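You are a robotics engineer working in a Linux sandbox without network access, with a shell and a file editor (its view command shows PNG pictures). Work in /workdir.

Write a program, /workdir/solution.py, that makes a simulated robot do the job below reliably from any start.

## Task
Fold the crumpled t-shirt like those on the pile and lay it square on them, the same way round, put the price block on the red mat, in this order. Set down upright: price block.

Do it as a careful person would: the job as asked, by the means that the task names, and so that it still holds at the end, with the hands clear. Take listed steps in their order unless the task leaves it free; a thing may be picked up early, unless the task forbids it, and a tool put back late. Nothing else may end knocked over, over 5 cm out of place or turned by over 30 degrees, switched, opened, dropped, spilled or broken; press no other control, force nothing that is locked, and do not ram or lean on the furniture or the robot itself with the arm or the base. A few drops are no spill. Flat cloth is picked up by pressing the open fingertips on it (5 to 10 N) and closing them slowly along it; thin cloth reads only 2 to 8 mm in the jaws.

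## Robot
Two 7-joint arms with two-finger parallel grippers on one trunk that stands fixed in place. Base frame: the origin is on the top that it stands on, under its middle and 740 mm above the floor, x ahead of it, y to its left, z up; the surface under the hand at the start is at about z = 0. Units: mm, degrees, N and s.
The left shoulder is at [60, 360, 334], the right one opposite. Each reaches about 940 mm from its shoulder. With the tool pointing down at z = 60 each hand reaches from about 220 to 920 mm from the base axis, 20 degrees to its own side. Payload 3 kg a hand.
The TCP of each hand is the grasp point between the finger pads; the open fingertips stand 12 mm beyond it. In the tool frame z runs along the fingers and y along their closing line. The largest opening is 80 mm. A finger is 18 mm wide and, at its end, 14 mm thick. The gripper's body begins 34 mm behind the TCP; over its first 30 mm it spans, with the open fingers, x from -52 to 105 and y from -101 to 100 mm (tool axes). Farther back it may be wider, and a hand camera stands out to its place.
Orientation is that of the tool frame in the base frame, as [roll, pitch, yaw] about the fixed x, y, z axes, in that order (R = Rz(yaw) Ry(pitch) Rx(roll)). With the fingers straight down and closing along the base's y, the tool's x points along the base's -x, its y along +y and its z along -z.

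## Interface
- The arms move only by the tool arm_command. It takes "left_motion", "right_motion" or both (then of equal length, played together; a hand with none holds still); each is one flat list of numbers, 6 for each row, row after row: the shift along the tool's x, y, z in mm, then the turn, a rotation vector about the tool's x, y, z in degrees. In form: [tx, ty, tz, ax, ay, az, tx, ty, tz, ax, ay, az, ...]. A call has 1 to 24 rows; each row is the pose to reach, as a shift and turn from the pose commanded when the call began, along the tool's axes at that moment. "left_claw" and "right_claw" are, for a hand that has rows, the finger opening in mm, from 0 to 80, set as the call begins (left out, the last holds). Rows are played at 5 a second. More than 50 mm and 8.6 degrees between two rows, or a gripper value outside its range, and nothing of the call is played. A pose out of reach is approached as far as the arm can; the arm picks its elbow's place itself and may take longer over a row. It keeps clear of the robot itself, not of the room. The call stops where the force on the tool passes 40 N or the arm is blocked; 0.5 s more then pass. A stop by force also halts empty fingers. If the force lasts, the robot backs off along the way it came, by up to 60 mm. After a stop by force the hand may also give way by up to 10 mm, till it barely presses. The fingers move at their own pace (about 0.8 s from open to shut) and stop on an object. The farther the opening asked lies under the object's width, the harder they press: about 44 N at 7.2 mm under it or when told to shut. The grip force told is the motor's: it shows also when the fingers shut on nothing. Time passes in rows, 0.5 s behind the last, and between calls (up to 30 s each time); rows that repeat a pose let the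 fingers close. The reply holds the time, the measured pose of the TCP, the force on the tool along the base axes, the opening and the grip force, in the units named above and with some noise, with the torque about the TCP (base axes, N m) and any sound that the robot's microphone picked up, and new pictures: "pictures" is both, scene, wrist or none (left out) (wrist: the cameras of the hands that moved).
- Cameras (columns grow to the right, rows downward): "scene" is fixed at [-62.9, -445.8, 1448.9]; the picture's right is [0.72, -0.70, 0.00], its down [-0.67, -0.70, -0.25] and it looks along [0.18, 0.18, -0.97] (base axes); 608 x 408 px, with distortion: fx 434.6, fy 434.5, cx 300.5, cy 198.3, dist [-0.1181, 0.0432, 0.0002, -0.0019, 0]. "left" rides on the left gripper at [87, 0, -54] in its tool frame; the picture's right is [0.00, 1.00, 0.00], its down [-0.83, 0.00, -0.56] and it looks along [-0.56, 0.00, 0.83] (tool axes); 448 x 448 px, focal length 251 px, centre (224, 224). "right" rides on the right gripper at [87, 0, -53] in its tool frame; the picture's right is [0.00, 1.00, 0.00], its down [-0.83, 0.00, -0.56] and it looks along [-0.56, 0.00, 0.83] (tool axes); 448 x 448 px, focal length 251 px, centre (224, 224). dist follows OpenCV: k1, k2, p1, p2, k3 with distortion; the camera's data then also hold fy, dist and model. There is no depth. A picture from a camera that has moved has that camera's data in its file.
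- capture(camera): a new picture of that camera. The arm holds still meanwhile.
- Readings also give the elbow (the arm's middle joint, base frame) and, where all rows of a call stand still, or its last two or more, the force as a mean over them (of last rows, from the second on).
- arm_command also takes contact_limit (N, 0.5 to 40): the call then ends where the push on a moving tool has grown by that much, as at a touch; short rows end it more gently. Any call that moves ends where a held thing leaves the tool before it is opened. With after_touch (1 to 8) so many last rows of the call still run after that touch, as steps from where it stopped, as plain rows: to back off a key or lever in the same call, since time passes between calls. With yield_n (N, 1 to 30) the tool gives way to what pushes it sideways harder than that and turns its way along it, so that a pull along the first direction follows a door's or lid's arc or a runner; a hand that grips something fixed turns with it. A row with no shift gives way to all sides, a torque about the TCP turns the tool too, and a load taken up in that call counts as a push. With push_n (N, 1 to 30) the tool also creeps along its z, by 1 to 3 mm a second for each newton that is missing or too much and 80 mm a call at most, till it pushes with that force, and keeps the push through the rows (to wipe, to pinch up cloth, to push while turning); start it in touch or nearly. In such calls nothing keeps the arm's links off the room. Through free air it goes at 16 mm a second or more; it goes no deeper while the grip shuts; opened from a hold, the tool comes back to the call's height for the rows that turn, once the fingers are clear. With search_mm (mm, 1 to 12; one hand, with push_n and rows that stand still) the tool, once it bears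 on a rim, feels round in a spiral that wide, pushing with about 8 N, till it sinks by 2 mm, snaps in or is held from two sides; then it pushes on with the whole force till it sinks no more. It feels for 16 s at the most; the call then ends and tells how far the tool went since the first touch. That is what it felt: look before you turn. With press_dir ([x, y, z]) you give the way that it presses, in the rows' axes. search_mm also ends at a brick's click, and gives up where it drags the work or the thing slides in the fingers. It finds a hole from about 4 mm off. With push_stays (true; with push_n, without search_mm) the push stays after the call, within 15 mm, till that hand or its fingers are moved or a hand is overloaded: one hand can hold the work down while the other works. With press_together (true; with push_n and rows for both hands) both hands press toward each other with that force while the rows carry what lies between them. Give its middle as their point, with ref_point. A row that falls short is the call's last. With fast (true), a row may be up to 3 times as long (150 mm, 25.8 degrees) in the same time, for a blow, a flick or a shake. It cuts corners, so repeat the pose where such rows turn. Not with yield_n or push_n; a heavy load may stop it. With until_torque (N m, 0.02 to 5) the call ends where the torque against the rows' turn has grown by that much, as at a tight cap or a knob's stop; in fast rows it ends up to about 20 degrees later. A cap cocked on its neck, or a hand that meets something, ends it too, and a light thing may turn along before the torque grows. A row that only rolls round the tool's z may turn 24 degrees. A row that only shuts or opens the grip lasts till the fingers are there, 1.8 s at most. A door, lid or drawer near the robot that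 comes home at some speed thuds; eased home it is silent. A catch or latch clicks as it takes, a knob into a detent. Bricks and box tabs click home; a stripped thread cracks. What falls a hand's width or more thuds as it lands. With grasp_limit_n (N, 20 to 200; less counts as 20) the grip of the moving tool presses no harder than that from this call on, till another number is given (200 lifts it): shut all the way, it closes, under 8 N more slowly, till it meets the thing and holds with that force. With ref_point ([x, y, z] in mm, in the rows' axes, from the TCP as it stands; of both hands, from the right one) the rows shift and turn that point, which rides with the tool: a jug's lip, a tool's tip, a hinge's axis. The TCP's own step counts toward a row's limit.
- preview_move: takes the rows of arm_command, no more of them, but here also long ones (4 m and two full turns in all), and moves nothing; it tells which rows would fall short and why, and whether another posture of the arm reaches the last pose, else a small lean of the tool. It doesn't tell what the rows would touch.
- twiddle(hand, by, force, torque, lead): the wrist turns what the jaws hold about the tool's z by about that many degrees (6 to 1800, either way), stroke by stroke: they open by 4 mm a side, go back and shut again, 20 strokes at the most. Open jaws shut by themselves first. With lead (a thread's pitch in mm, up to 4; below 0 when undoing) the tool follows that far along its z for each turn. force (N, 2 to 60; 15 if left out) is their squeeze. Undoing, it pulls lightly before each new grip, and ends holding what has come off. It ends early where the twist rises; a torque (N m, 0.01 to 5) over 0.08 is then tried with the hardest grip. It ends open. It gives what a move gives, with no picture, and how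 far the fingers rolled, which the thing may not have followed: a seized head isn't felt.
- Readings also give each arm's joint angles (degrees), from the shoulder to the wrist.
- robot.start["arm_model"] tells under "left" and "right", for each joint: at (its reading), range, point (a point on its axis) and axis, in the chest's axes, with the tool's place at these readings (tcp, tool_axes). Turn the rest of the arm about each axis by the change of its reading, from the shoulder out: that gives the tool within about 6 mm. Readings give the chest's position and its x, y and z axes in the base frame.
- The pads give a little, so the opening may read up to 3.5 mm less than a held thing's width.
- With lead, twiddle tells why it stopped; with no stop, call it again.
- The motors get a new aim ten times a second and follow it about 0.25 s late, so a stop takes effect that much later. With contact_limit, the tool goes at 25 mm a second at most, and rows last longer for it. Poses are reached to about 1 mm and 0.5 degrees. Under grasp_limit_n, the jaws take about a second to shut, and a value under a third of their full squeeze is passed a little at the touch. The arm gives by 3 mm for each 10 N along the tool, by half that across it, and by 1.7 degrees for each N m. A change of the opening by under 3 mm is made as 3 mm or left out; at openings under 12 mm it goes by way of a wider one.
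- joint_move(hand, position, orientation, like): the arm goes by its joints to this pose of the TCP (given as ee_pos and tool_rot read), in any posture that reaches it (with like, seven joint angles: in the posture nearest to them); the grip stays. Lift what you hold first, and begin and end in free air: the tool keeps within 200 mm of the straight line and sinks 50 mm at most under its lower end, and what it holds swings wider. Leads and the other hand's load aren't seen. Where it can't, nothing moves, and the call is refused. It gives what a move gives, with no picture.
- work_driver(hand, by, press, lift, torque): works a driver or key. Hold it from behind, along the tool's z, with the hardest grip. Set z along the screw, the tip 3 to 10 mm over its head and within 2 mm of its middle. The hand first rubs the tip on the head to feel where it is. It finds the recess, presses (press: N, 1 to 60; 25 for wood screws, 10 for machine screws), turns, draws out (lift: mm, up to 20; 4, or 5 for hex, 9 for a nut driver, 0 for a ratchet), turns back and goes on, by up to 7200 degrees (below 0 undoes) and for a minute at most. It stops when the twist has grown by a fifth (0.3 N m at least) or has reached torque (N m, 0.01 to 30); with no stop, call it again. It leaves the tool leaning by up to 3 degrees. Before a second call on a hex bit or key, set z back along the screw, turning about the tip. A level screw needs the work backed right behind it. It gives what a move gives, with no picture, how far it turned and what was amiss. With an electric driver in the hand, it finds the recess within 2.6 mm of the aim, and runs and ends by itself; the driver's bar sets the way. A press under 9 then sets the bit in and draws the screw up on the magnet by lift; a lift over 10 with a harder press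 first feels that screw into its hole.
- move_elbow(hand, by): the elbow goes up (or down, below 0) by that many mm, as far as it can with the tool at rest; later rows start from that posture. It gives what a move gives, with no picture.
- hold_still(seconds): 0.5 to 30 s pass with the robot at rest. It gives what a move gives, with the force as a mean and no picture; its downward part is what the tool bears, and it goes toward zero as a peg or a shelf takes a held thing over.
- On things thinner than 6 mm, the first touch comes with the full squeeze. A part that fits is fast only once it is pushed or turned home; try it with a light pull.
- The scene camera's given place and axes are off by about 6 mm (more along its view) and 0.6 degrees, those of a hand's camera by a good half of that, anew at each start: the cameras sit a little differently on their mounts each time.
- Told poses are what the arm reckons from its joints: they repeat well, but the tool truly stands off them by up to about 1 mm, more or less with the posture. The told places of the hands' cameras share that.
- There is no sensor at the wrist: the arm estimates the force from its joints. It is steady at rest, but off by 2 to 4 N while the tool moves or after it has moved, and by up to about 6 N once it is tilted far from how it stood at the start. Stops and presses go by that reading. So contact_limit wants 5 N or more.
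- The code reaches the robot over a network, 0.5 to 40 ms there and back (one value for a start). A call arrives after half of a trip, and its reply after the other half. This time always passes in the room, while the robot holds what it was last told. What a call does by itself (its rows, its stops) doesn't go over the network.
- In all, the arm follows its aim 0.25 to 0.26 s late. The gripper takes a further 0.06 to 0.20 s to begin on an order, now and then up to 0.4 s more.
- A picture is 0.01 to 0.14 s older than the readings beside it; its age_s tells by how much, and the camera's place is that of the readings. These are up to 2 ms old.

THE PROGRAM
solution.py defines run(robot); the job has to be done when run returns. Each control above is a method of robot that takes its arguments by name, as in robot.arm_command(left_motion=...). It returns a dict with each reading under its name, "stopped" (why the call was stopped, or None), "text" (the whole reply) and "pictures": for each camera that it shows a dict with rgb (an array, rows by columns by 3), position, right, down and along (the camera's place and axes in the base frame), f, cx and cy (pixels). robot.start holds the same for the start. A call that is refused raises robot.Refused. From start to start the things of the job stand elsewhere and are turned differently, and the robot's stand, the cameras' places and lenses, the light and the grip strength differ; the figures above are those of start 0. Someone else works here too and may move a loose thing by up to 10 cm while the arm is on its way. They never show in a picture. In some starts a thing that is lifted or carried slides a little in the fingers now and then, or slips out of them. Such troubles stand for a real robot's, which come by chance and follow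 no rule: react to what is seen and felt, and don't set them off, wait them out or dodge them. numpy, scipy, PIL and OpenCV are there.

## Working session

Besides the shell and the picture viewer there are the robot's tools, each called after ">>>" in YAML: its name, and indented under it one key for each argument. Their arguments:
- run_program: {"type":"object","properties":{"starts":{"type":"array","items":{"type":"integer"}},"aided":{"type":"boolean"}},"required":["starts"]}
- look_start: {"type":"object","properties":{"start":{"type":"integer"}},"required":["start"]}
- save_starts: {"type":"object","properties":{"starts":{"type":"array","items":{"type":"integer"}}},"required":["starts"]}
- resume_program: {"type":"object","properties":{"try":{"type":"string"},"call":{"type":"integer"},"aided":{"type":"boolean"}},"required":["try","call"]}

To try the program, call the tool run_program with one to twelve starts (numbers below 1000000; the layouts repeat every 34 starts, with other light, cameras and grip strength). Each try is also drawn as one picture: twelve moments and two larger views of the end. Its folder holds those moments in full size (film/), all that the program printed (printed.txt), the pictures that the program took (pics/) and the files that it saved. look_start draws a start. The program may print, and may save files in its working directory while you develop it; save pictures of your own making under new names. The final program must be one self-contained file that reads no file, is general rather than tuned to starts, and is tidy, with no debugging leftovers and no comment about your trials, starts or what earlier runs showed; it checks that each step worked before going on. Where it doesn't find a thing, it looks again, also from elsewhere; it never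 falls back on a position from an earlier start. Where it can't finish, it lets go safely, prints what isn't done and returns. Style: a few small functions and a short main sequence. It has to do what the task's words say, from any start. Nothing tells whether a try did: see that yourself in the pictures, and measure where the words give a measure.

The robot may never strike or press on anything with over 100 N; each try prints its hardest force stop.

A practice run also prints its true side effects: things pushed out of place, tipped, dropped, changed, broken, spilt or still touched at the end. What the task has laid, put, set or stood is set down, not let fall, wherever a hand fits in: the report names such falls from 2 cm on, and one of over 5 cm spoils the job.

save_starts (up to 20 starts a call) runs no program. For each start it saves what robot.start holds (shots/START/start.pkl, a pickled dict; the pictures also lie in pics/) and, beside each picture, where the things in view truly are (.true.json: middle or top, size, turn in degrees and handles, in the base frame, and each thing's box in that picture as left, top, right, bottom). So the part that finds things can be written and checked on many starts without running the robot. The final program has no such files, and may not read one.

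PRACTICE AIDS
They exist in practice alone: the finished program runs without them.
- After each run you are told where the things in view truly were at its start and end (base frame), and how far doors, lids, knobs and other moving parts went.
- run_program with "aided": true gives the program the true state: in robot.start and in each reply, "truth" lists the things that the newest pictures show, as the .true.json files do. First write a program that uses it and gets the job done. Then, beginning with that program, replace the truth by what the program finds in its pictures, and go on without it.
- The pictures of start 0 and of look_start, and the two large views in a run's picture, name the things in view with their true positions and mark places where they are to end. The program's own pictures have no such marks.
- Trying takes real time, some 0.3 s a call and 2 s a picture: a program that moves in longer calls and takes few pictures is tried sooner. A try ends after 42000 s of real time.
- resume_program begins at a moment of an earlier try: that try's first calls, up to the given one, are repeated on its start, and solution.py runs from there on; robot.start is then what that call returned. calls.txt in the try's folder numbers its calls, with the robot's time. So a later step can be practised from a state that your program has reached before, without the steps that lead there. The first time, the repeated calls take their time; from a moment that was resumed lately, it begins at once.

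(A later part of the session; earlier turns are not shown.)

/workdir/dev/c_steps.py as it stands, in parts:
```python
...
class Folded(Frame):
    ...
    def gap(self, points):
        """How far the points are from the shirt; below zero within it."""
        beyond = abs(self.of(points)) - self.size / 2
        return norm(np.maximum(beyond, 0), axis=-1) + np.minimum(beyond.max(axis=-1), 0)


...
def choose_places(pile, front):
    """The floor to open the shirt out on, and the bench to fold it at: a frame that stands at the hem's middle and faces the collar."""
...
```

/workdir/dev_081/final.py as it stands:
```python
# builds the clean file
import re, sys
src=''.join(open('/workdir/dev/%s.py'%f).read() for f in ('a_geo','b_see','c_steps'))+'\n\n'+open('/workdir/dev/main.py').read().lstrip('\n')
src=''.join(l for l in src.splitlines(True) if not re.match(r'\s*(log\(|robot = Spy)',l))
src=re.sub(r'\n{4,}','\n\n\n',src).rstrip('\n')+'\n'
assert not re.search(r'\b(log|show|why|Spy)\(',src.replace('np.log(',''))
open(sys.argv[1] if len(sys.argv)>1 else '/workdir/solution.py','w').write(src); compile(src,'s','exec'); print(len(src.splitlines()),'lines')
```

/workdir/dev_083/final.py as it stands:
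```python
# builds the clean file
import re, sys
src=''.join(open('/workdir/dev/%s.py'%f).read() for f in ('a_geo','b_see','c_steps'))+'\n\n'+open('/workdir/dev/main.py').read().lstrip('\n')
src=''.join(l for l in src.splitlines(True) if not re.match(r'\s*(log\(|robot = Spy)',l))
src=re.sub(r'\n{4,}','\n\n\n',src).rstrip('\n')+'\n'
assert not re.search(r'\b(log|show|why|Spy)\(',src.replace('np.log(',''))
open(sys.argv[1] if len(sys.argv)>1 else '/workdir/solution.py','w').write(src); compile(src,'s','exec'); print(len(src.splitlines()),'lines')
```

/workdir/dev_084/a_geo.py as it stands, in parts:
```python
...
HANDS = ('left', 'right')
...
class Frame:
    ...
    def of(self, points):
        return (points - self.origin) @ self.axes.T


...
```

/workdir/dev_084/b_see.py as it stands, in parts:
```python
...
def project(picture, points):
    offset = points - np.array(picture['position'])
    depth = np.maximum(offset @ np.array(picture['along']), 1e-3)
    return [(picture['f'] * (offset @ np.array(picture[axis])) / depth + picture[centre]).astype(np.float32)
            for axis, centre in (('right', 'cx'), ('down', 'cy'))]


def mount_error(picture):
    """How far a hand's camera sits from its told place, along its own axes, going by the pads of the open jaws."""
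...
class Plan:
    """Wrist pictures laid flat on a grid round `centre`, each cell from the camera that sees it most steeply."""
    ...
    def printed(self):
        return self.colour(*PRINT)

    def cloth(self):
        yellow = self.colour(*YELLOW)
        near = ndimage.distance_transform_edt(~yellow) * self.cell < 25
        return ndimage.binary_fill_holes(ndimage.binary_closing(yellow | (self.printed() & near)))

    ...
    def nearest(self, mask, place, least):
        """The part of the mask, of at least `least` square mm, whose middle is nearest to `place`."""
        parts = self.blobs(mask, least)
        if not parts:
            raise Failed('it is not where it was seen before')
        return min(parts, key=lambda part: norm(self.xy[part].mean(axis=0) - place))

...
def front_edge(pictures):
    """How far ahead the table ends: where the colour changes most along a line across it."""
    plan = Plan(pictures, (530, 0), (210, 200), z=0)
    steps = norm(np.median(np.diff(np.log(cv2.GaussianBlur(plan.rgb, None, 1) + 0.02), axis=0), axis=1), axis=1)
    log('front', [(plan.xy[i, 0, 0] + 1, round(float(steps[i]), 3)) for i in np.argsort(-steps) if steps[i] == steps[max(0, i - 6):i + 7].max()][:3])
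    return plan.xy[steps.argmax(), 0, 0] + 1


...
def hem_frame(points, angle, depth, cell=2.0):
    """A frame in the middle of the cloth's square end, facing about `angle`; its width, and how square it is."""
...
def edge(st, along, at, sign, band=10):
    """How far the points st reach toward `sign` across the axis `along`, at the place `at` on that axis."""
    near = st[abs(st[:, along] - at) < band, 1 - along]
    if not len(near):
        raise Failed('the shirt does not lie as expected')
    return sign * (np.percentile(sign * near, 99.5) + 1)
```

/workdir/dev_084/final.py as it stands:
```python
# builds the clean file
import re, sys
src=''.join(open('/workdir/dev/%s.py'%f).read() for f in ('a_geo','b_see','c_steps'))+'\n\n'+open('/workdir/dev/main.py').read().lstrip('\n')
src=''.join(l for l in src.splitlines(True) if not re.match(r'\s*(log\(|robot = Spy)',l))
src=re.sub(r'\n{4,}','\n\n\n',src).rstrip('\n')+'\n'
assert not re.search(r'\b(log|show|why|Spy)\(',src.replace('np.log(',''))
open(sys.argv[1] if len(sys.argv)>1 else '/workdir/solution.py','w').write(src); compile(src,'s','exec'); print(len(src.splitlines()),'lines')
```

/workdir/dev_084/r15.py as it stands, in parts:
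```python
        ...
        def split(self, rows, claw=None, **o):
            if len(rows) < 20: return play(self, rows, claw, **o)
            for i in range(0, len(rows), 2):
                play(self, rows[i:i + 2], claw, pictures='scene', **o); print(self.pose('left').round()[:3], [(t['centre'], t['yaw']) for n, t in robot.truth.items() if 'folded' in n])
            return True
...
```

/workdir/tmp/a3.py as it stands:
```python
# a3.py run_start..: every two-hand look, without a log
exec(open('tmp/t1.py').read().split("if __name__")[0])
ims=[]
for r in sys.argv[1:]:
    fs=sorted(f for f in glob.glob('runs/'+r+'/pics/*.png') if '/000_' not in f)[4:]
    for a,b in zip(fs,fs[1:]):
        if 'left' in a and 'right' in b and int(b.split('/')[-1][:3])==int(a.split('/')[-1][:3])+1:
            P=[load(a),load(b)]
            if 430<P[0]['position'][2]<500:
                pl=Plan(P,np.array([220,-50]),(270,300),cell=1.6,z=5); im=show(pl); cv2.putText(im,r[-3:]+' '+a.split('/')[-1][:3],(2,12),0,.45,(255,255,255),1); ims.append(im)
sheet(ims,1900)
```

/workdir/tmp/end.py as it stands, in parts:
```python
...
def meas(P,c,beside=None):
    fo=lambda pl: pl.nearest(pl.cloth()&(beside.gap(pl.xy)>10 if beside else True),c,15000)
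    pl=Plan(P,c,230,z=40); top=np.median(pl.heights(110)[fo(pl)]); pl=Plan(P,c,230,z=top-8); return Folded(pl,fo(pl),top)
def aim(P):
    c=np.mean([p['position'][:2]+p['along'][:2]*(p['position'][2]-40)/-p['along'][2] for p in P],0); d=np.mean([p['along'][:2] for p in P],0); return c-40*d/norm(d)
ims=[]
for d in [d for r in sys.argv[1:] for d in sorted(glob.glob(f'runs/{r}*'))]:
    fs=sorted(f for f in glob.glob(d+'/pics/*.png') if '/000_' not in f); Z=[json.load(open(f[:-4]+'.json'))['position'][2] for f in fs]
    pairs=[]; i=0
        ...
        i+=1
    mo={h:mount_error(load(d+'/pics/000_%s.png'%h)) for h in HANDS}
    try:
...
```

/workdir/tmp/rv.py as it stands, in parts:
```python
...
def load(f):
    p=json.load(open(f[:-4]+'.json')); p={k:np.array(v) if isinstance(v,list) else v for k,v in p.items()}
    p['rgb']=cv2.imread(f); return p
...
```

View /workdir/tmp/v.jpg

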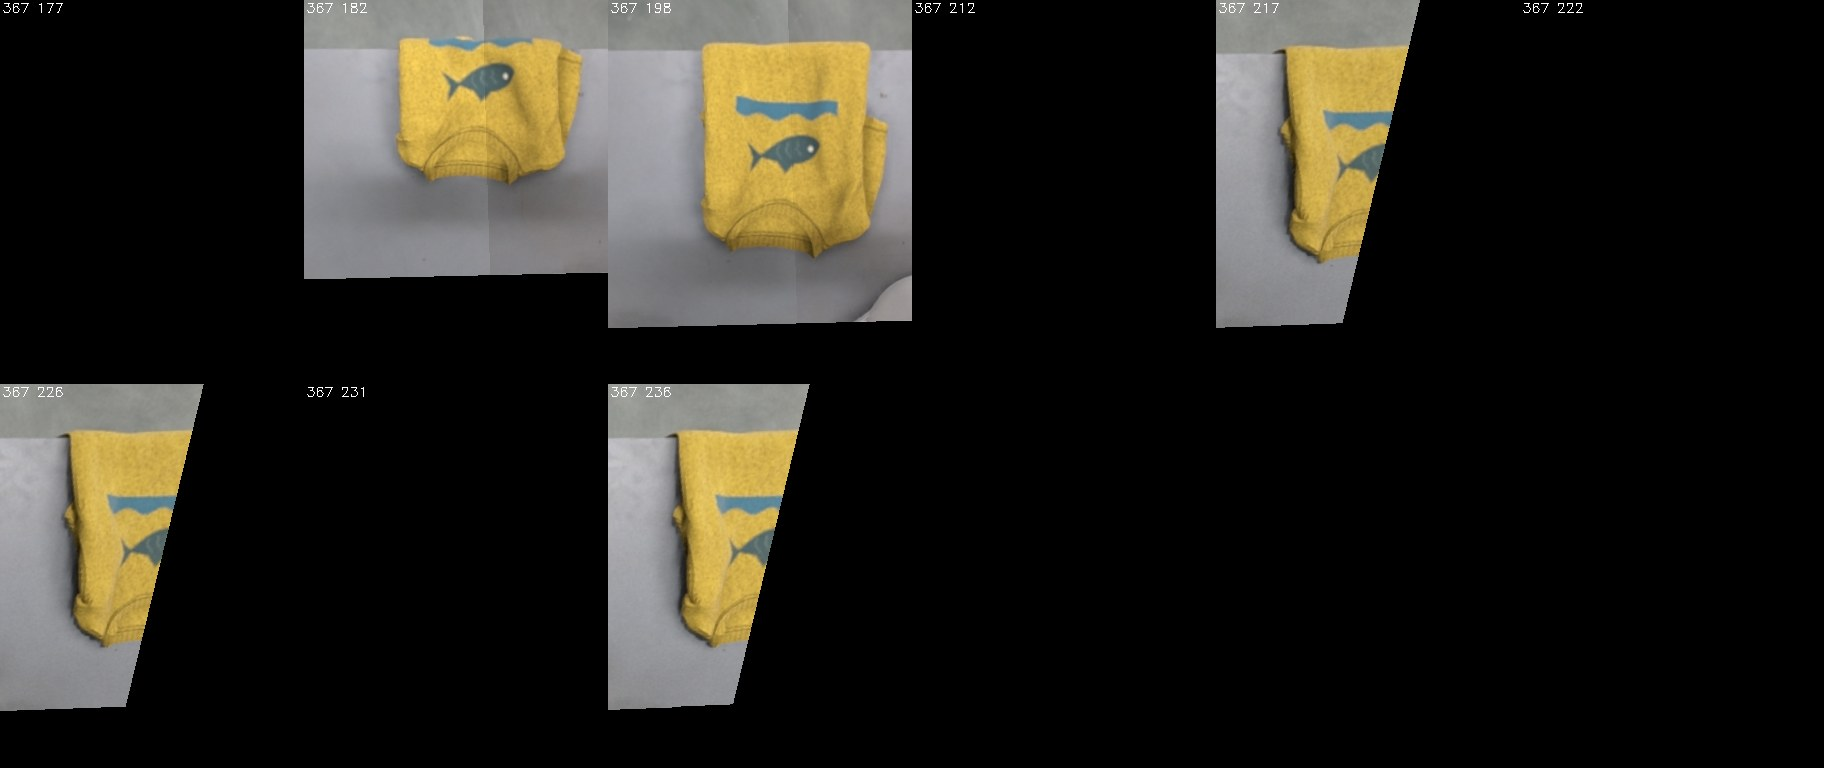

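```bash
cd /workdir && cp dev_084/c_steps.py dev/c_steps.py && python3 dev/final.py && cmp solution.py tmp/final_084.py && cmp solution.py runs/084_start1020/solution.py && echo identical
```

```text
1261 lines
identical
```

>>> run_program:
  starts: [1032,1033,1034,1035,1036,1037,1038,1039,1040,1041,1042,1043]

```text
start 1032: the program ran to its end; ended at 350 s after 187 calls; force stops 0; side effects: none; picture: runs/092_start1032/film.png
truly, at the start (base frame, mm): yellow t-shirt middle [315.0, -203.0, 28.0], its own corners (two of the hem, then the upper outer ends) [[366.0, -245.0, 2.0], [375.0, -153.0, 2.0], [358.0, -116.0, 1.0], [322.0, -296.0, 1.0]], the middle of its top edge [232.0, -144.0, 2.0], 20% lying open; price block middle [436.0, 358.0, 17.0], turned -60.0 degrees; red mat top [425.0, 225.0, 3.0], turned 90.0 degrees; folded yellow t-shirt middle [273.0, 151.0, 31.0], turned 83.0 degrees; folded yellow t-shirt middle [263.0, 155.0, 10.0], turned 80.0 degrees
truly, at the end (base frame, mm): yellow t-shirt middle [274.0, 147.0, 54.0], its own corners (two of the hem, then the upper outer ends) [[185.0, 124.0, 51.0], [195.0, 181.0, 50.0], [259.0, 125.0, 46.0], [267.0, 101.0, 51.0]], the middle of its top edge [168.0, 161.0, 45.0], 28% lying open; price block middle [423.0, 238.0, 20.0], turned -120.0 degrees; red mat top [425.0, 225.0, 3.0], turned 90.0 degrees
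Done.

start 1033: the program ran to its end; ended at 364 s after 201 calls; force stops 0; side effects: none; picture: runs/092_start1033/film.png
truly, at the start (base frame, mm): yellow t-shirt middle [249.0, -111.0, 28.0], its own corners (two of the hem, then the upper outer ends) [[190.0, -83.0, 2.0], [204.0, -174.0, 2.0], [229.0, -206.0, 1.0], [219.0, -23.0, 1.0]], the middle of its top edge [344.0, -148.0, 2.0], 20% lying open; price block middle [45.0, -767.0, 17.0], turned 48.0 degrees; red mat top [25.0, -575.0, 3.0], turned -90.0 degrees
truly, at the end (base frame, mm): yellow t-shirt middle [311.0, -548.0, 53.0], its own corners (two of the hem, then the upper outer ends) [[368.0, -483.0, 58.0], [387.0, -528.0, 50.0], [316.0, -513.0, 56.0], [270.0, -450.0, 38.0]], the middle of its top edge [412.0, -489.0, 43.0], 29% lying open; price block middle [25.0, -575.0, 20.0], turned 90.0 degrees; red mat top [25.0, -575.0, 3.0], turned -90.0 degrees
Done.

start 1034: the program ran to its end; ended at 322 s after 183 calls; force stops 0; side effects: none; picture: runs/092_start1034/film.png
truly, at the start (base frame, mm): yellow t-shirt middle [204.0, -81.0, 28.0], its own corners (two of the hem, then the upper outer ends) [[138.0, -74.0, 2.0], [182.0, -155.0, 2.0], [217.0, -176.0, 1.0], [146.0, -7.0, 1.0]], the middle of its top edge [305.0, -83.0, 2.0], 20% lying open; price block middle [116.0, -693.0, 17.0], turned 145.0 degrees; red mat top [25.0, -575.0, 3.0], turned -90.0 degrees
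truly, at the end (base frame, mm): yellow t-shirt middle [347.0, -540.0, 55.0], its own corners (two of the hem, then the upper outer ends) [[433.0, -545.0, 52.0], [413.0, -592.0, 50.0], [343.0, -537.0, 47.0], [385.0, -497.0, 51.0]], the middle of its top edge [452.0, -588.0, 46.0], 27% lying open; price block middle [24.0, -573.0, 20.0], turned 90.0 degrees; red mat top [25.0, -575.0, 3.0], turned -90.0 degrees
Done.

start 1035: the program ran to its end; ended at 326 s after 183 calls; force stops 0; side effects: none; picture: runs/092_start1035/film.png
truly, at the start (base frame, mm): yellow t-shirt middle [206.0, -46.0, 28.0], its own corners (two of the hem, then the upper outer ends) [[142.0, -32.0, 2.0], [177.0, -117.0, 2.0], [209.0, -142.0, 1.0], [156.0, 33.0, 1.0]], the middle of its top edge [307.0, -58.0, 2.0], 20% lying open; price block middle [-17.0, -713.0, 17.0], turned -150.0 degrees; red mat top [25.0, -575.0, 3.0], turned -90.0 degrees; folded yellow t-shirt middle [274.0, -512.0, 31.0], turned -77.0 degrees; folded yellow t-shirt middle [284.0, -500.0, 10.0], turned -79.0 degrees
truly, at the end (base frame, mm): yellow t-shirt middle [259.0, -503.0, 53.0], its own corners (two of the hem, then the upper outer ends) [[334.0, -434.0, 50.0], [345.0, -503.0, 51.0], [268.0, -468.0, 47.0], [243.0, -417.0, 46.0]], the middle of its top edge [370.0, -487.0, 43.0], 29% lying open; price block middle [26.0, -575.0, 20.0], turned -90.0 degrees; red mat top [25.0, -575.0, 3.0], turned -90.0 degrees
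Done.

start 1036: the program ran to its end; ended at 362 s after 207 calls; force stops 0; side effects: none; picture: runs/092_start1036/film.png
truly, at the start (base frame, mm): yellow t-shirt middle [181.0, -131.0, 28.0], its own corners (two of the hem, then the upper outer ends) [[116.0, -124.0, 2.0], [158.0, -205.0, 2.0], [192.0, -227.0, 1.0], [124.0, -57.0, 1.0]], the middle of its top edge [282.0, -136.0, 2.0], 20% lying open; price block middle [74.0, -712.0, 17.0], turned -175.0 degrees; red mat top [25.0, -575.0, 3.0], turned -90.0 degrees; folded yellow t-shirt middle [235.0, -560.0, 31.0], turned -92.0 degrees; folded yellow t-shirt middle [245.0, -560.0, 10.0], turned -95.0 degrees
truly, at the end (base frame, mm): yellow t-shirt middle [225.0, -552.0, 53.0], its own corners (two of the hem, then the upper outer ends) [[313.0, -521.0, 50.0], [305.0, -591.0, 50.0], [244.0, -532.0, 47.0], [232.0, -481.0, 50.0]], the middle of its top edge [338.0, -559.0, 43.0], 29% lying open; price block middle [26.0, -575.0, 20.0], turned -135.0 degrees; red mat top [25.0, -575.0, 3.0], turned -90.0 degrees
Done.

start 1037: the program ran to its end; ended at 417 s after 224 calls; force stops 0; side effects: none; picture: runs/092_start1037/film.png
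truly, at the start (base frame, mm): yellow t-shirt middle [267.0, 122.0, 28.0], its own corners (two of the hem, then the upper outer ends) [[332.0, 115.0, 2.0], [288.0, 196.0, 2.0], [253.0, 217.0, 1.0], [324.0, 48.0, 1.0]], the middle of its top edge [165.0, 124.0, 2.0], 20% lying open; price block middle [326.0, 787.0, 17.0], turned 147.0 degrees; red mat top [375.0, 575.0, 3.0], turned 90.0 degrees; folded yellow t-shirt middle [177.0, 593.0, 31.0], turned 58.0 degrees; folded yellow t-shirt middle [168.0, 590.0, 10.0], turned 55.0 degrees
truly, at the end (base frame, mm): yellow t-shirt middle [178.0, 586.0, 53.0], its own corners (two of the hem, then the upper outer ends) [[83.0, 605.0, 52.0], [134.0, 667.0, 50.0], [148.0, 591.0, 47.0], [165.0, 529.0, 54.0]], the middle of its top edge [78.0, 634.0, 48.0], 29% lying open; price block middle [375.0, 576.0, 20.0], turned 90.0 degrees; red mat top [375.0, 575.0, 3.0], turned 90.0 degrees
Done.

start 1038: the program ran to its end; ended at 348 s after 204 calls; force stops 0; side effects: none; picture: runs/092_start1038/film.png
truly, at the start (base frame, mm): yellow t-shirt middle [228.0, -106.0, 28.0], its own corners (two of the hem, then the upper outer ends) [[177.0, -65.0, 2.0], [169.0, -156.0, 2.0], [185.0, -193.0, 1.0], [220.0, -13.0, 1.0]], the middle of its top edge [311.0, -165.0, 2.0], 21% lying open; price block middle [-10.0, -831.0, 17.0], turned -147.0 degrees; red mat top [25.0, -575.0, 3.0], turned -90.0 degrees; folded yellow t-shirt middle [199.0, -587.0, 31.0], turned -122.0 degrees; folded yellow t-shirt middle [207.0, -584.0, 10.0], turned -124.0 degrees
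truly, at the end (base frame, mm): yellow t-shirt middle [201.0, -584.0, 54.0], its own corners (two of the hem, then the upper outer ends) [[297.0, -613.0, 51.0], [270.0, -649.0, 51.0], [201.0, -579.0, 47.0], [227.0, -550.0, 51.0]], the middle of its top edge [293.0, -641.0, 48.0], 27% lying open; price block middle [25.0, -587.0, 20.0], turned -120.0 degrees; red mat top [25.0, -575.0, 3.0], turned -90.0 degrees
Done.

start 1039: the program ran to its end; ended at 325 s after 183 calls; force stops 0; side effects: none; picture: runs/092_start1039/film.png
truly, at the start (base frame, mm): yellow t-shirt middle [235.0, -67.0, 28.0], its own corners (two of the hem, then the upper outer ends) [[173.0, -47.0, 2.0], [198.0, -135.0, 2.0], [227.0, -164.0, 1.0], [195.0, 17.0, 1.0]], the middle of its top edge [334.0, -92.0, 2.0], 21% lying open; price block middle [144.0, -635.0, 17.0], turned 40.0 degrees; red mat top [25.0, -575.0, 3.0], turned -90.0 degrees
truly, at the end (base frame, mm): yellow t-shirt middle [336.0, -572.0, 56.0], its own corners (two of the hem, then the upper outer ends) [[431.0, -574.0, 50.0], [403.0, -646.0, 50.0], [329.0, -562.0, 52.0], [359.0, -505.0, 57.0]], the middle of its top edge [434.0, -613.0, 43.0], 27% lying open; price block middle [26.0, -576.0, 20.0], turned 90.0 degrees; red mat top [25.0, -575.0, 3.0], turned -90.0 degrees
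Done.

start 1040: the program ran to its end; ended at 524 s after 273 calls; force stops 0; side effects: shirt pile was pushed out of place; picture: runs/092_start1040/film.png
truly, at the start (base frame, mm): yellow t-shirt middle [121.0, 106.0, 28.0], its own corners (two of the hem, then the upper outer ends) [[180.0, 79.0, 2.0], [167.0, 169.0, 2.0], [140.0, 201.0, 1.0], [152.0, 18.0, 1.0]], the middle of its top edge [26.0, 142.0, 2.0], 20% lying open; price block middle [273.0, 655.0, 17.0], turned 165.0 degrees; red mat top [275.0, 525.0, 3.0], turned 90.0 degrees; folded yellow t-shirt middle [43.0, 563.0, 31.0], turned 82.0 degrees; folded yellow t-shirt middle [33.0, 566.0, 10.0], turned 79.0 degrees
truly, at the end (base frame, mm): yellow t-shirt middle [32.0, 564.0, 54.0], its own corners (two of the hem, then the upper outer ends) [[-16.0, 540.0, 49.0], [-37.0, 604.0, 50.0], [-49.0, 593.0, 49.0], [-35.0, 538.0, 48.0]], the middle of its top edge [-53.0, 559.0, 59.0], 26% lying open; price block middle [273.0, 522.0, 20.0], turned -105.0 degrees; red mat top [275.0, 525.0, 3.0], turned 90.0 degrees
Not done: the shirt lies on the pile, but not quite square.

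start 1041: the program ran to its end; ended at 392 s after 213 calls; force stops 0; side effects: none; picture: runs/092_start1041/film.png
truly, at the start (base frame, mm): yellow t-shirt middle [286.0, -9.0, 28.0], its own corners (two of the hem, then the upper outer ends) [[351.0, -22.0, 2.0], [314.0, 63.0, 2.0], [282.0, 87.0, 1.0], [337.0, -87.0, 1.0]], the middle of its top edge [185.0, 2.0, 2.0], 20% lying open; price block middle [392.0, 667.0, 17.0], turned -30.0 degrees; red mat top [425.0, 525.0, 3.0], turned 90.0 degrees; folded yellow t-shirt middle [185.0, 596.0, 31.0], turned 96.0 degrees; folded yellow t-shirt middle [173.0, 588.0, 10.0], turned 93.0 degrees
truly, at the end (base frame, mm): yellow t-shirt middle [188.0, 602.0, 52.0], its own corners (two of the hem, then the upper outer ends) [[103.0, 561.0, 51.0], [94.0, 641.0, 50.0], [172.0, 582.0, 48.0], [180.0, 498.0, 52.0]], the middle of its top edge [76.0, 601.0, 43.0], 29% lying open; price block middle [425.0, 509.0, 20.0], turned -90.0 degrees; red mat top [425.0, 525.0, 3.0], turned 90.0 degrees
Done.

start 1042: the program ran to its end; ended at 319 s after 183 calls; force stops 0; side effects: none; picture: runs/092_start1042/film.png
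truly, at the start (base frame, mm): yellow t-shirt middle [247.0, -140.0, 28.0], its own corners (two of the hem, then the upper outer ends) [[182.0, -143.0, 2.0], [236.0, -217.0, 2.0], [273.0, -233.0, 1.0], [180.0, -75.0, 1.0]], the middle of its top edge [349.0, -129.0, 2.0], 21% lying open; price block middle [24.0, -717.0, 17.0], turned -107.0 degrees; red mat top [25.0, -575.0, 3.0], turned -90.0 degrees
truly, at the end (base frame, mm): yellow t-shirt middle [277.0, -480.0, 54.0], its own corners (two of the hem, then the upper outer ends) [[366.0, -517.0, 54.0], [331.0, -558.0, 51.0], [288.0, -461.0, 47.0], [331.0, -420.0, 53.0]], the middle of its top edge [344.0, -563.0, 53.0], 27% lying open; price block middle [25.0, -575.0, 20.0], turned -90.0 degrees; red mat top [25.0, -575.0, 3.0], turned -90.0 degrees
Done.

start 1043: the program ran to its end; ended at 372 s after 200 calls; force stops 0; side effects: none; picture: runs/092_start1043/film.png
truly, at the start (base frame, mm): yellow t-shirt middle [302.0, -274.0, 28.0], its own corners (two of the hem, then the upper outer ends) [[367.0, -275.0, 2.0], [317.0, -199.0, 2.0], [280.0, -180.0, 1.0], [365.0, -343.0, 1.0]], the middle of its top edge [200.0, -281.0, 2.0], 21% lying open; price block middle [456.0, 343.0, 17.0], turned 89.0 degrees; red mat top [425.0, 225.0, 3.0], turned 90.0 degrees
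truly, at the end (base frame, mm): yellow t-shirt middle [233.0, 125.0, 54.0], its own corners (two of the hem, then the upper outer ends) [[133.0, 101.0, 50.0], [183.0, 172.0, 48.0], [249.0, 168.0, 51.0], [230.0, 141.0, 63.0]], the middle of its top edge [133.0, 179.0, 43.0], 29% lying open; price block middle [427.0, 225.0, 20.0], turned 90.0 degrees; red mat top [425.0, 225.0, 3.0], turned 90.0 degrees
Done.
```

```bash
cd /workdir && cmp solution.py tmp/final_084.py && (timeout 280 python3 tmp/peep.py 092 & timeout 280 python3 tmp/end.py 092; wait) 2>&1 | sort; cp tmp/v.jpg tmp/end092.jpg
```

```text
092_start1032 pile [224. 183.] packet [219. 202.] stack [216. 213.] sticks out [[4, 1], [7, 1]]
092_start1032 whole 215x213 edges [ 11 -11  -9   9] Done.
092_start1033 pile [224. 185.] packet [230. 191.] stack [231. 205.] sticks out [[5, 1], [10, 2]]
092_start1033 whole 231x205 edges [-5  2 -9 14] Done.
092_start1034 pile [224. 184.] packet [218. 188.] stack [217. 188.] sticks out [[1, 1], [1, 1]]
092_start1034 whole 216x188 edges [ 9  1 -9  0] Done.
092_start1035 pile [223. 184.] packet [223. 200.] stack [221. 207.] sticks out [[1, 1], [6, 2]]
092_start1035 whole 220x207 edges [  4  -2 -11  15] Done.
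092_start1036 pile [225. 185.] packet [231. 203.] stack [220. 204.] sticks out [[1, 2], [1, 2]]
092_start1036 whole 220x204 edges [ 5 -3 -9  9] Done.
092_start1037 pile [226. 186.] packet [226. 191.] stack [229. 196.] sticks out [[2, 1], [1, 2]]
092_start1037 whole 228x195 edges [ 6  0 -7  2] Done.
092_start1038 pile [224. 184.] packet [222. 186.] stack [223. 190.] sticks out [[3, 1], [1, 1]]
092_start1038 whole 222x190 edges [ 5 -3 -7 -6] Done.
092_start1039 pile [223. 183.] packet [216. 198.] stack [214. 203.] sticks out [[2, 2], [1, 8]]
092_start1039 whole 214x203 edges [ 14 -21 -15 -13] Done.
092_start1040 pile [250. 268.] packet [222. 189.] stack [229. 239.] sticks out [[27, 4], [10, 34]]
092_start1040 whole 229x239 edges [ -5 -22  -1  34] Not done: the shirt lies on the pile, but not quite square.
092_start1041 pile [227. 186.] packet [224. 213.] stack [224. 218.] sticks out [[8, 3], [15, 2]]
092_start1041 whole 224x218 edges [  9 -19  -4   2] Done.
092_start1042 pile [224. 184.] packet [218. 195.] stack [219. 202.] sticks out [[2, 3], [2, 2]]
092_start1042 whole 219x201 edges [ 12  -7 -11   6] Done.
092_start1043 pile [227. 185.] packet [234. 199.] stack [232. 202.] sticks out [[2, 2], [2, 2]]
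092_start1043 whole 232x201 edges [  2   0 -15  12] Done.
```

View /workdir/tmp/end092.jpg

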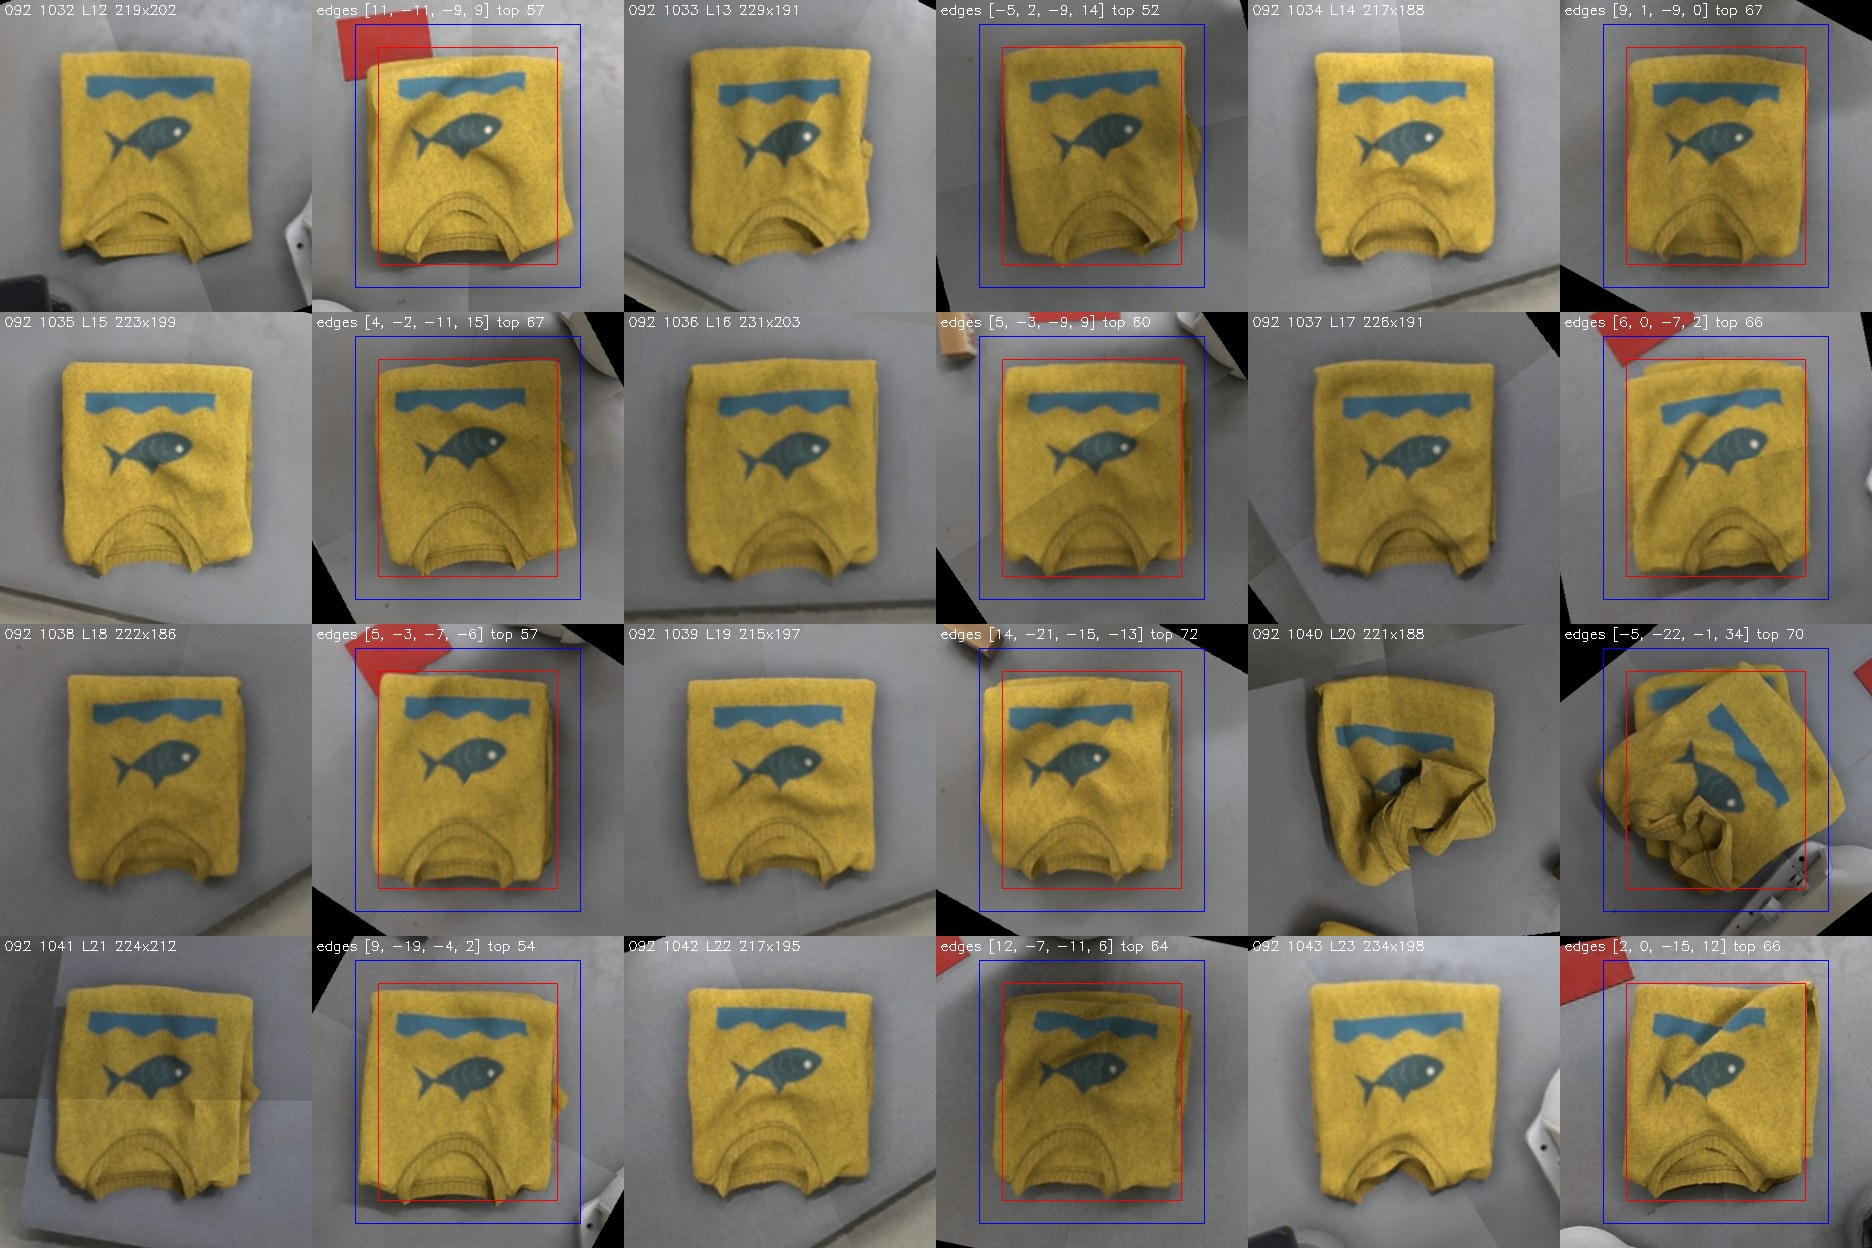

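```bash
cd /workdir && sed -n 1,131p dev/b_see.py | grep -A26 -E "^def (box|edge|hem_frame)" | head -60; python3 - <<'E'
import json,glob
for f in glob.glob('shots/3/pics/*scene*true.json')+glob.glob('shots/3/*scene*true.json'):
    for t in json.load(open(f)): 
        if 'folded' in str(t): print(t)
E
cat > tmp/wid.py <<'E'
# wid.py RUN..: widths along the strip before the half fold, and of the packet after it
exec(open('tmp/end.py').read().split("ims=[]")[0])
from multiprocessing import Pool
def one(d):
    fs=sorted(f for f in glob.glob(d+'/pics/*.png') if '/000_' not in f); J=[json.load(open(f[:-4]+'.json')) for f in fs]; Z=[j['position'][2] for j in J]
    mo={h:mount_error(load(d+'/pics/000_%s.png'%h)) for h in HANDS}
    def ld(f):
        p=load(f); p['position']=p['position']+mo['left' if 'left' in f else 'right']@np.array([p['right'],p['down'],p['along']]); return p
    looks=[i for i in range(4,len(fs)-1) if 'left' in fs[i] and 'right' in fs[i+1] and 430<Z[i]<500 and abs(Z[i]-Z[i+1])<25 and int(fs[i+1].split('/')[-1][:3])==int(fs[i].split('/')[-1][:3])+1]
    pairs=[i for i in range(len(fs)-1) if fs[i][-9:]==fs[i+1][-9:] and 385<Z[i]<425 and 385<Z[i+1]<425]
    P=[ld(f) for f in fs[4:6]]; pile=meas(P,aim(P)); front=front_edge([ld(f) for f in fs[2:4]]); bench=choose_places(pile,front)[1]
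    P=[ld(f) for f in fs[looks[-2]:looks[-2]+2]]; c=np.mean([p['position'][:2] for p in P],0); pl=Plan(P,c,380)
    pts=pl.xy[pl.nearest(pl.cloth()&(pile.gap(pl.xy)>25),c,15000)]; hem=hem_frame(pts,bench.angle,300)[0]; st=hem.of(pts)
    w=[round(edge(st,0,s,1)-edge(st,0,s,-1)) for s in (30,120,215,300,370)]
    pk=[]
    for i in pairs:
        if i>looks[-1]:
            P=[ld(f) for f in fs[i:i+2]]
            if norm(aim(P)-pile.origin)>110:
                try: pk.append(meas(P,aim(P),pile))
                except Exception: pass
    st=pk[0].of(pk[0].points); pw=[round(edge(st,0,s,1)-edge(st,0,s,-1)) for s in (70,0,-80)]
    return '%s L%d f%d pile %d strip %s packet(collar,mid,fold) %s box %s'%(d[-4:],int(d.split('start')[1])%34,front,pile.width,w,pw,[round(p.width) for p in pk])
def safe(d):
    try: return one(d)
    except Exception as e: return d+' '+repr(e)
with Pool(4) as p: print('\n'.join(p.map(safe,[d for r in sys.argv[1:] for d in sorted(glob.glob(f'runs/{r}*'))])))
E
nproc; timeout 560 python3 tmp/wid.py 084 092
```

```text
def box(points):
    """The smallest rectangle round the points: a frame at its middle along its longer side, its length and width."""
    centre, size, angle = cv2.minAreaRect(points.astype(np.float32))
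    return Frame(centre, angle + 90 * (size[1] > size[0])), max(size), min(size)


def hem_frame(points, angle, depth, cell=2.0):
    """A frame in the middle of the cloth's square end, facing about `angle`; its width, and how square it is."""
    best = None
    for turn in np.arange(-40, 40.5, 0.5):
        frame = Frame((0, 0), angle + turn)
        st = frame.of(points)
        start = np.partition(st[:, 0], 20)[20]
        across = st[st[:, 0] < start + depth, 1]
        low, high = np.percentile(across, [0.3, 99.7])
        fill = len(across) * cell ** 2 / (depth * (high - low + 2 * cell))
        if best is None or fill > best[2]:
            best = Frame(frame.at(start, (low + high) / 2), frame.angle), high - low + 2 * cell, fill
    return best


def edge(st, along, at, sign, band=10):
    """How far the points st reach toward `sign` across the axis `along`, at the place `at` on that axis."""
    near = st[abs(st[:, along] - at) < band, 1 - along]
    if not len(near):
        raise Failed('the shirt does not lie as expected')
    return sign * (np.percentile(sign * near, 99.5) + 1)
2
1020 L0 f681 pile 183 strip [183, 184, 183, 177, 178] packet(collar,mid,fold) [171, 179, 182] box [182, 186]
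1021 L1 f679 pile 185 strip [180, 190, 196, 194, 198] packet(collar,mid,fold) [194, 194, 198] box [198, 202, 216]
1022 L2 f473 pile 185 strip [257, 255, 251, 286, 310] packet(collar,mid,fold) [167, 176, 182] box [183, 183, 192, 184, 183, 183]
1023 L3 f679 pile 183 strip [183, 186, 190, 190, 188] packet(collar,mid,fold) [196, 198, 202] box [200, 201]
1024 L4 f679 pile 187 strip [184, 194, 196, 196, 206] packet(collar,mid,fold) [204, 206, 206] box [206, 208, 224]
1025 L5 f469 pile 187 strip [262, 261, 258, 294, 291] packet(collar,mid,fold) [184, 187, 180] box [188, 192]
1026 L6 f679 pile 189 strip [186, 196, 197, 194, 200] packet(collar,mid,fold) [196, 200, 202] box [203, 203]
1027 L7 f471 pile 184 strip [247, 256, 257, 305, 354] packet(collar,mid,fold) [197, 191, 188] box [197, 201, 205, 207, 193, 204, 199, 204, 208]
1028 L8 f675 pile 186 strip [182, 186, 188, 182, 182] packet(collar,mid,fold) [184, 180, 188] box [191, 193, 210]
1029 L9 f517 pile 183 strip [174, 178, 176, 156, 154] packet(collar,mid,fold) [172, 184, 184] box [184, 226, 189]
1030 L10 f519 pile 182 strip [172, 180, 184, 186, 190] packet(collar,mid,fold) [185, 185, 183] box [195, 192, 192, 197, 193, 194, 195]
1031 L11 f675 pile 184 strip [184, 192, 185, 178, 174] packet(collar,mid,fold) [180, 192, 186] box [193, 198, 195]
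1032 L12 f521 pile 183 strip [176, 182, 190, 194, 200] packet(collar,mid,fold) [200, 198, 202] box [202, 210, 202]
1033 L13 f677 pile 183 strip [178, 184, 186, 188, 190] packet(collar,mid,fold) [185, 203, 190] box [205, 214, 189, 202, 210, 191, 202]
1034 L14 f683 pile 183 strip [186, 188, 189, 186, 189] packet(collar,mid,fold) [186, 186, 188] box [188, 188]
1035 L15 f677 pile 184 strip [184, 188, 194, 186, 190] packet(collar,mid,fold) [192, 194, 198] box [198, 200]
1036 L16 f677 pile 185 strip [186, 191, 190, 187, 190] packet(collar,mid,fold) [191, 192, 192] box [195, 203]
1037 L17 f471 pile 185 strip [255, 259, 249, 293, 330] packet(collar,mid,fold) [179, 187, 192] box [193, 197, 210, 193, 195, 215, 191, 192]
1038 L18 f675 pile 184 strip [170, 184, 174, 176, 180] packet(collar,mid,fold) [176, 183, 181] box [185, 186, 175]
1039 L19 f675 pile 184 strip [187, 190, 190, 190, 192] packet(collar,mid,fold) [190, 192, 194] box [196, 198]
runs/092_start1040 Failed('the shirt does not lie as expected')
1041 L21 f519 pile 185 strip [192, 196, 192, 188, 190] packet(collar,mid,fold) [186, 196, 198] box [198, 206, 218, 213, 214, 383, 213]
1042 L22 f681 pile 184 strip [178, 188, 188, 186, 184] packet(collar,mid,fold) [186, 194, 190] box [192, 195]
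1043 L23 f519 pile 185 strip [188, 192, 194, 188, 188] packet(collar,mid,fold) [177, 193, 196] box [198, 241, 199]
```

```bash
cd /workdir && for d in $(ls runs | cut -c1-3 | sort -u); do f=$(ls -d runs/${d}_* | head -1)/solution.py; s=$(grep -oE "pile\.width / 2 - [0-9]+|laid = .*" $f | sort -u | tr '\n' ';' | cut -c1-190); [ "$s" != "$last" ] && echo "$d $s"; last="$s"; done | tail -14; python3 tmp/a3.py 092_start1041
```

```text
028 pile.width / 2 - 7;
053 laid = flap - 12 if s < FLAT[0] / 2 else min(flap - 38, 0.67 * flap);pile.width / 2 - 7;
064 laid = flap - 12 if s < FLAT[0] / 2 else min(flap - 38, 80 if hem.at(FLAT[0])[0] > site.front else 100);pile.width / 2 - 7;
078 laid = flap - 12 if s < FLAT[0] / 2 else min(flap - 38, 84 if hem.at(FLAT[0])[0] > site.front + 25 else 100);pile.width / 2 - 7;
```

View /workdir/tmp/v.jpg

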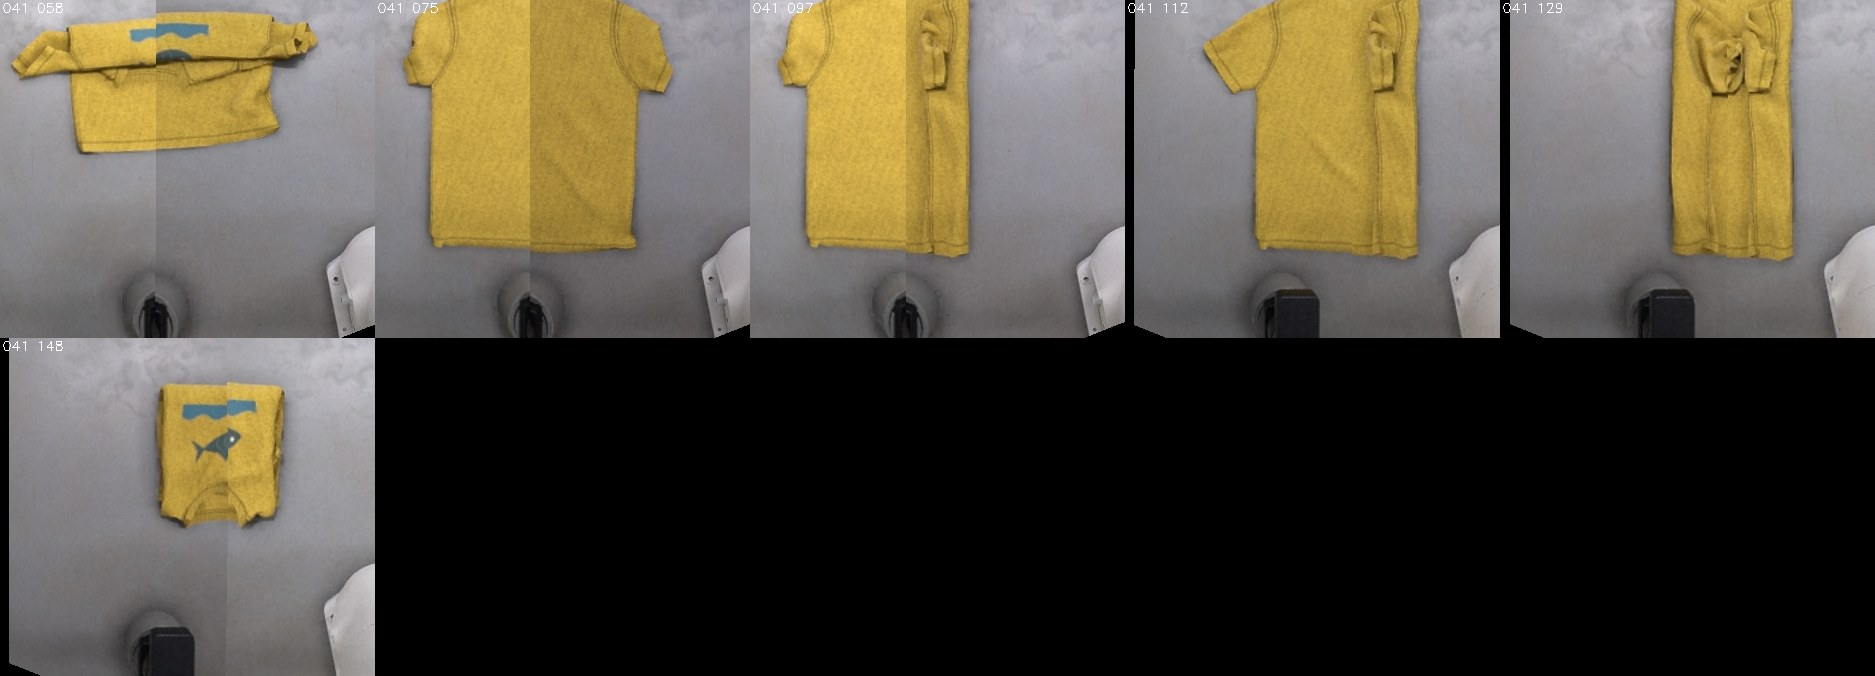

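```bash
cd /workdir && cat > tmp/prn.py <<'E'
# prn.py RUN..: print area and its place across, packet against pile
exec(open('tmp/end.py').read().split("ims=[]")[0])
from multiprocessing import Pool
def marks(f):
    pl=f.plan; m=pl.printed()&(f.gap(pl.xy)<0); st=f.of(pl.xy[m]); band=st[st[:,0]<np.percentile(st[:,0],1)+25]
    return m.sum()*pl.cell**2, np.percentile(band[:,1],[1,99]).mean()
def one(d):
    fs=sorted(f for f in glob.glob(d+'/pics/*.png') if '/000_' not in f); Z=[json.load(open(f[:-4]+'.json'))['position'][2] for f in fs]
    pairs=[i for i in range(len(fs)-1) if fs[i][-9:]==fs[i+1][-9:] and 385<Z[i]<425 and 385<Z[i+1]<425]
    P=[load(f) for f in fs[4:6]]; pile=meas(P,aim(P)); a0,t0=marks(pile); out=[]; ts=[]
    for i in pairs[1:]:
        P=[load(f) for f in fs[i:i+2]]
        if norm(aim(P)-pile.origin)>110:
            try:
                pk=meas(P,aim(P),pile)
                if norm(pk.origin-aim(P))<60: a,t=marks(pk); out.append(round(a/a0,2)); ts.append(round(t))
            except Exception: pass
    return '%s L%d pile %d t%d ratio %.2f..%.2f t %s'%(d[-4:],int(d.split('start')[1])%34,a0,t0,min(out),max(out),ts[:1])
def safe(d):
    try: return one(d)
    except Exception as e: return d+' '+repr(e)
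with Pool(2) as p: print('\n'.join(p.map(safe,[d for r in sys.argv[1:] for d in sorted(glob.glob(f'runs/{r}*'))])))
E
timeout 570 python3 tmp/prn.py 084 092 083
```

```text
1020 L0 pile 2156 t-2 ratio 1.13..1.21 t [1]
1021 L1 pile 1940 t0 ratio 1.16..1.28 t [0]
1022 L2 pile 2512 t0 ratio 0.83..1.32 t [-3]
1023 L3 pile 2028 t-1 ratio 1.34..1.47 t [-6]
1024 L4 pile 2232 t-2 ratio 1.18..1.28 t [5]
1025 L5 pile 1988 t-3 ratio 1.02..1.16 t [-8]
1026 L6 pile 2368 t-4 ratio 1.19..1.28 t [-3]
1027 L7 pile 2096 t-2 ratio 1.02..1.61 t [0]
1028 L8 pile 2196 t0 ratio 0.96..1.15 t [-5]
1029 L9 pile 2132 t0 ratio 1.00..1.14 t [-17]
1030 L10 pile 2352 t-1 ratio 0.93..1.39 t [-13]
1031 L11 pile 2116 t-1 ratio 1.32..1.32 t [7]
1032 L12 pile 2068 t-2 ratio 1.03..1.50 t [-7]
1033 L13 pile 2156 t-1 ratio 1.03..1.37 t [-7]
1034 L14 pile 2312 t-2 ratio 1.17..1.34 t [-2]
1035 L15 pile 2200 t-1 ratio 1.04..1.09 t [-7]
1036 L16 pile 2204 t-1 ratio 1.17..1.17 t [3]
1037 L17 pile 2216 t-2 ratio 1.06..1.77 t [5]
1038 L18 pile 1980 t-2 ratio 1.22..1.62 t [2]
1039 L19 pile 2116 t-1 ratio 1.12..1.21 t [-4]
1040 L20 pile 2840 t0 ratio 0.53..0.60 t [-6]
1041 L21 pile 2116 t-1 ratio 1.04..2.39 t [0]
1042 L22 pile 2296 t-1 ratio 1.08..1.20 t [-1]
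1043 L23 pile 2404 t-1 ratio 1.21..1.72 t [-28]
t362 L22 pile 2148 t-1 ratio 1.09..1.21 t [-5]
t363 L23 pile 2084 t-2 ratio 0.89..1.35 t [-5]
t364 L24 pile 2124 t-3 ratio 1.08..1.25 t [-3]
t365 L25 pile 2104 t-2 ratio 1.23..1.46 t [-9]
runs/083_start366 ValueError('min() iterable argument is empty')
t367 L27 pile 2108 t-1 ratio 0.47..0.56 t [-21]
t368 L28 pile 2116 t-2 ratio 1.01..1.75 t [2]
t369 L29 pile 2412 t-1 ratio 1.02..1.02 t [-4]
t370 L30 pile 2300 t-3 ratio 1.05..1.05 t [1]
t371 L31 pile 2280 t-3 ratio 0.89..1.07 t [-4]
t372 L32 pile 2144 t-2 ratio 0.98..1.10 t [-5]
t373 L33 pile 1960 t-1 ratio 1.16..1.19 t [-2]
```

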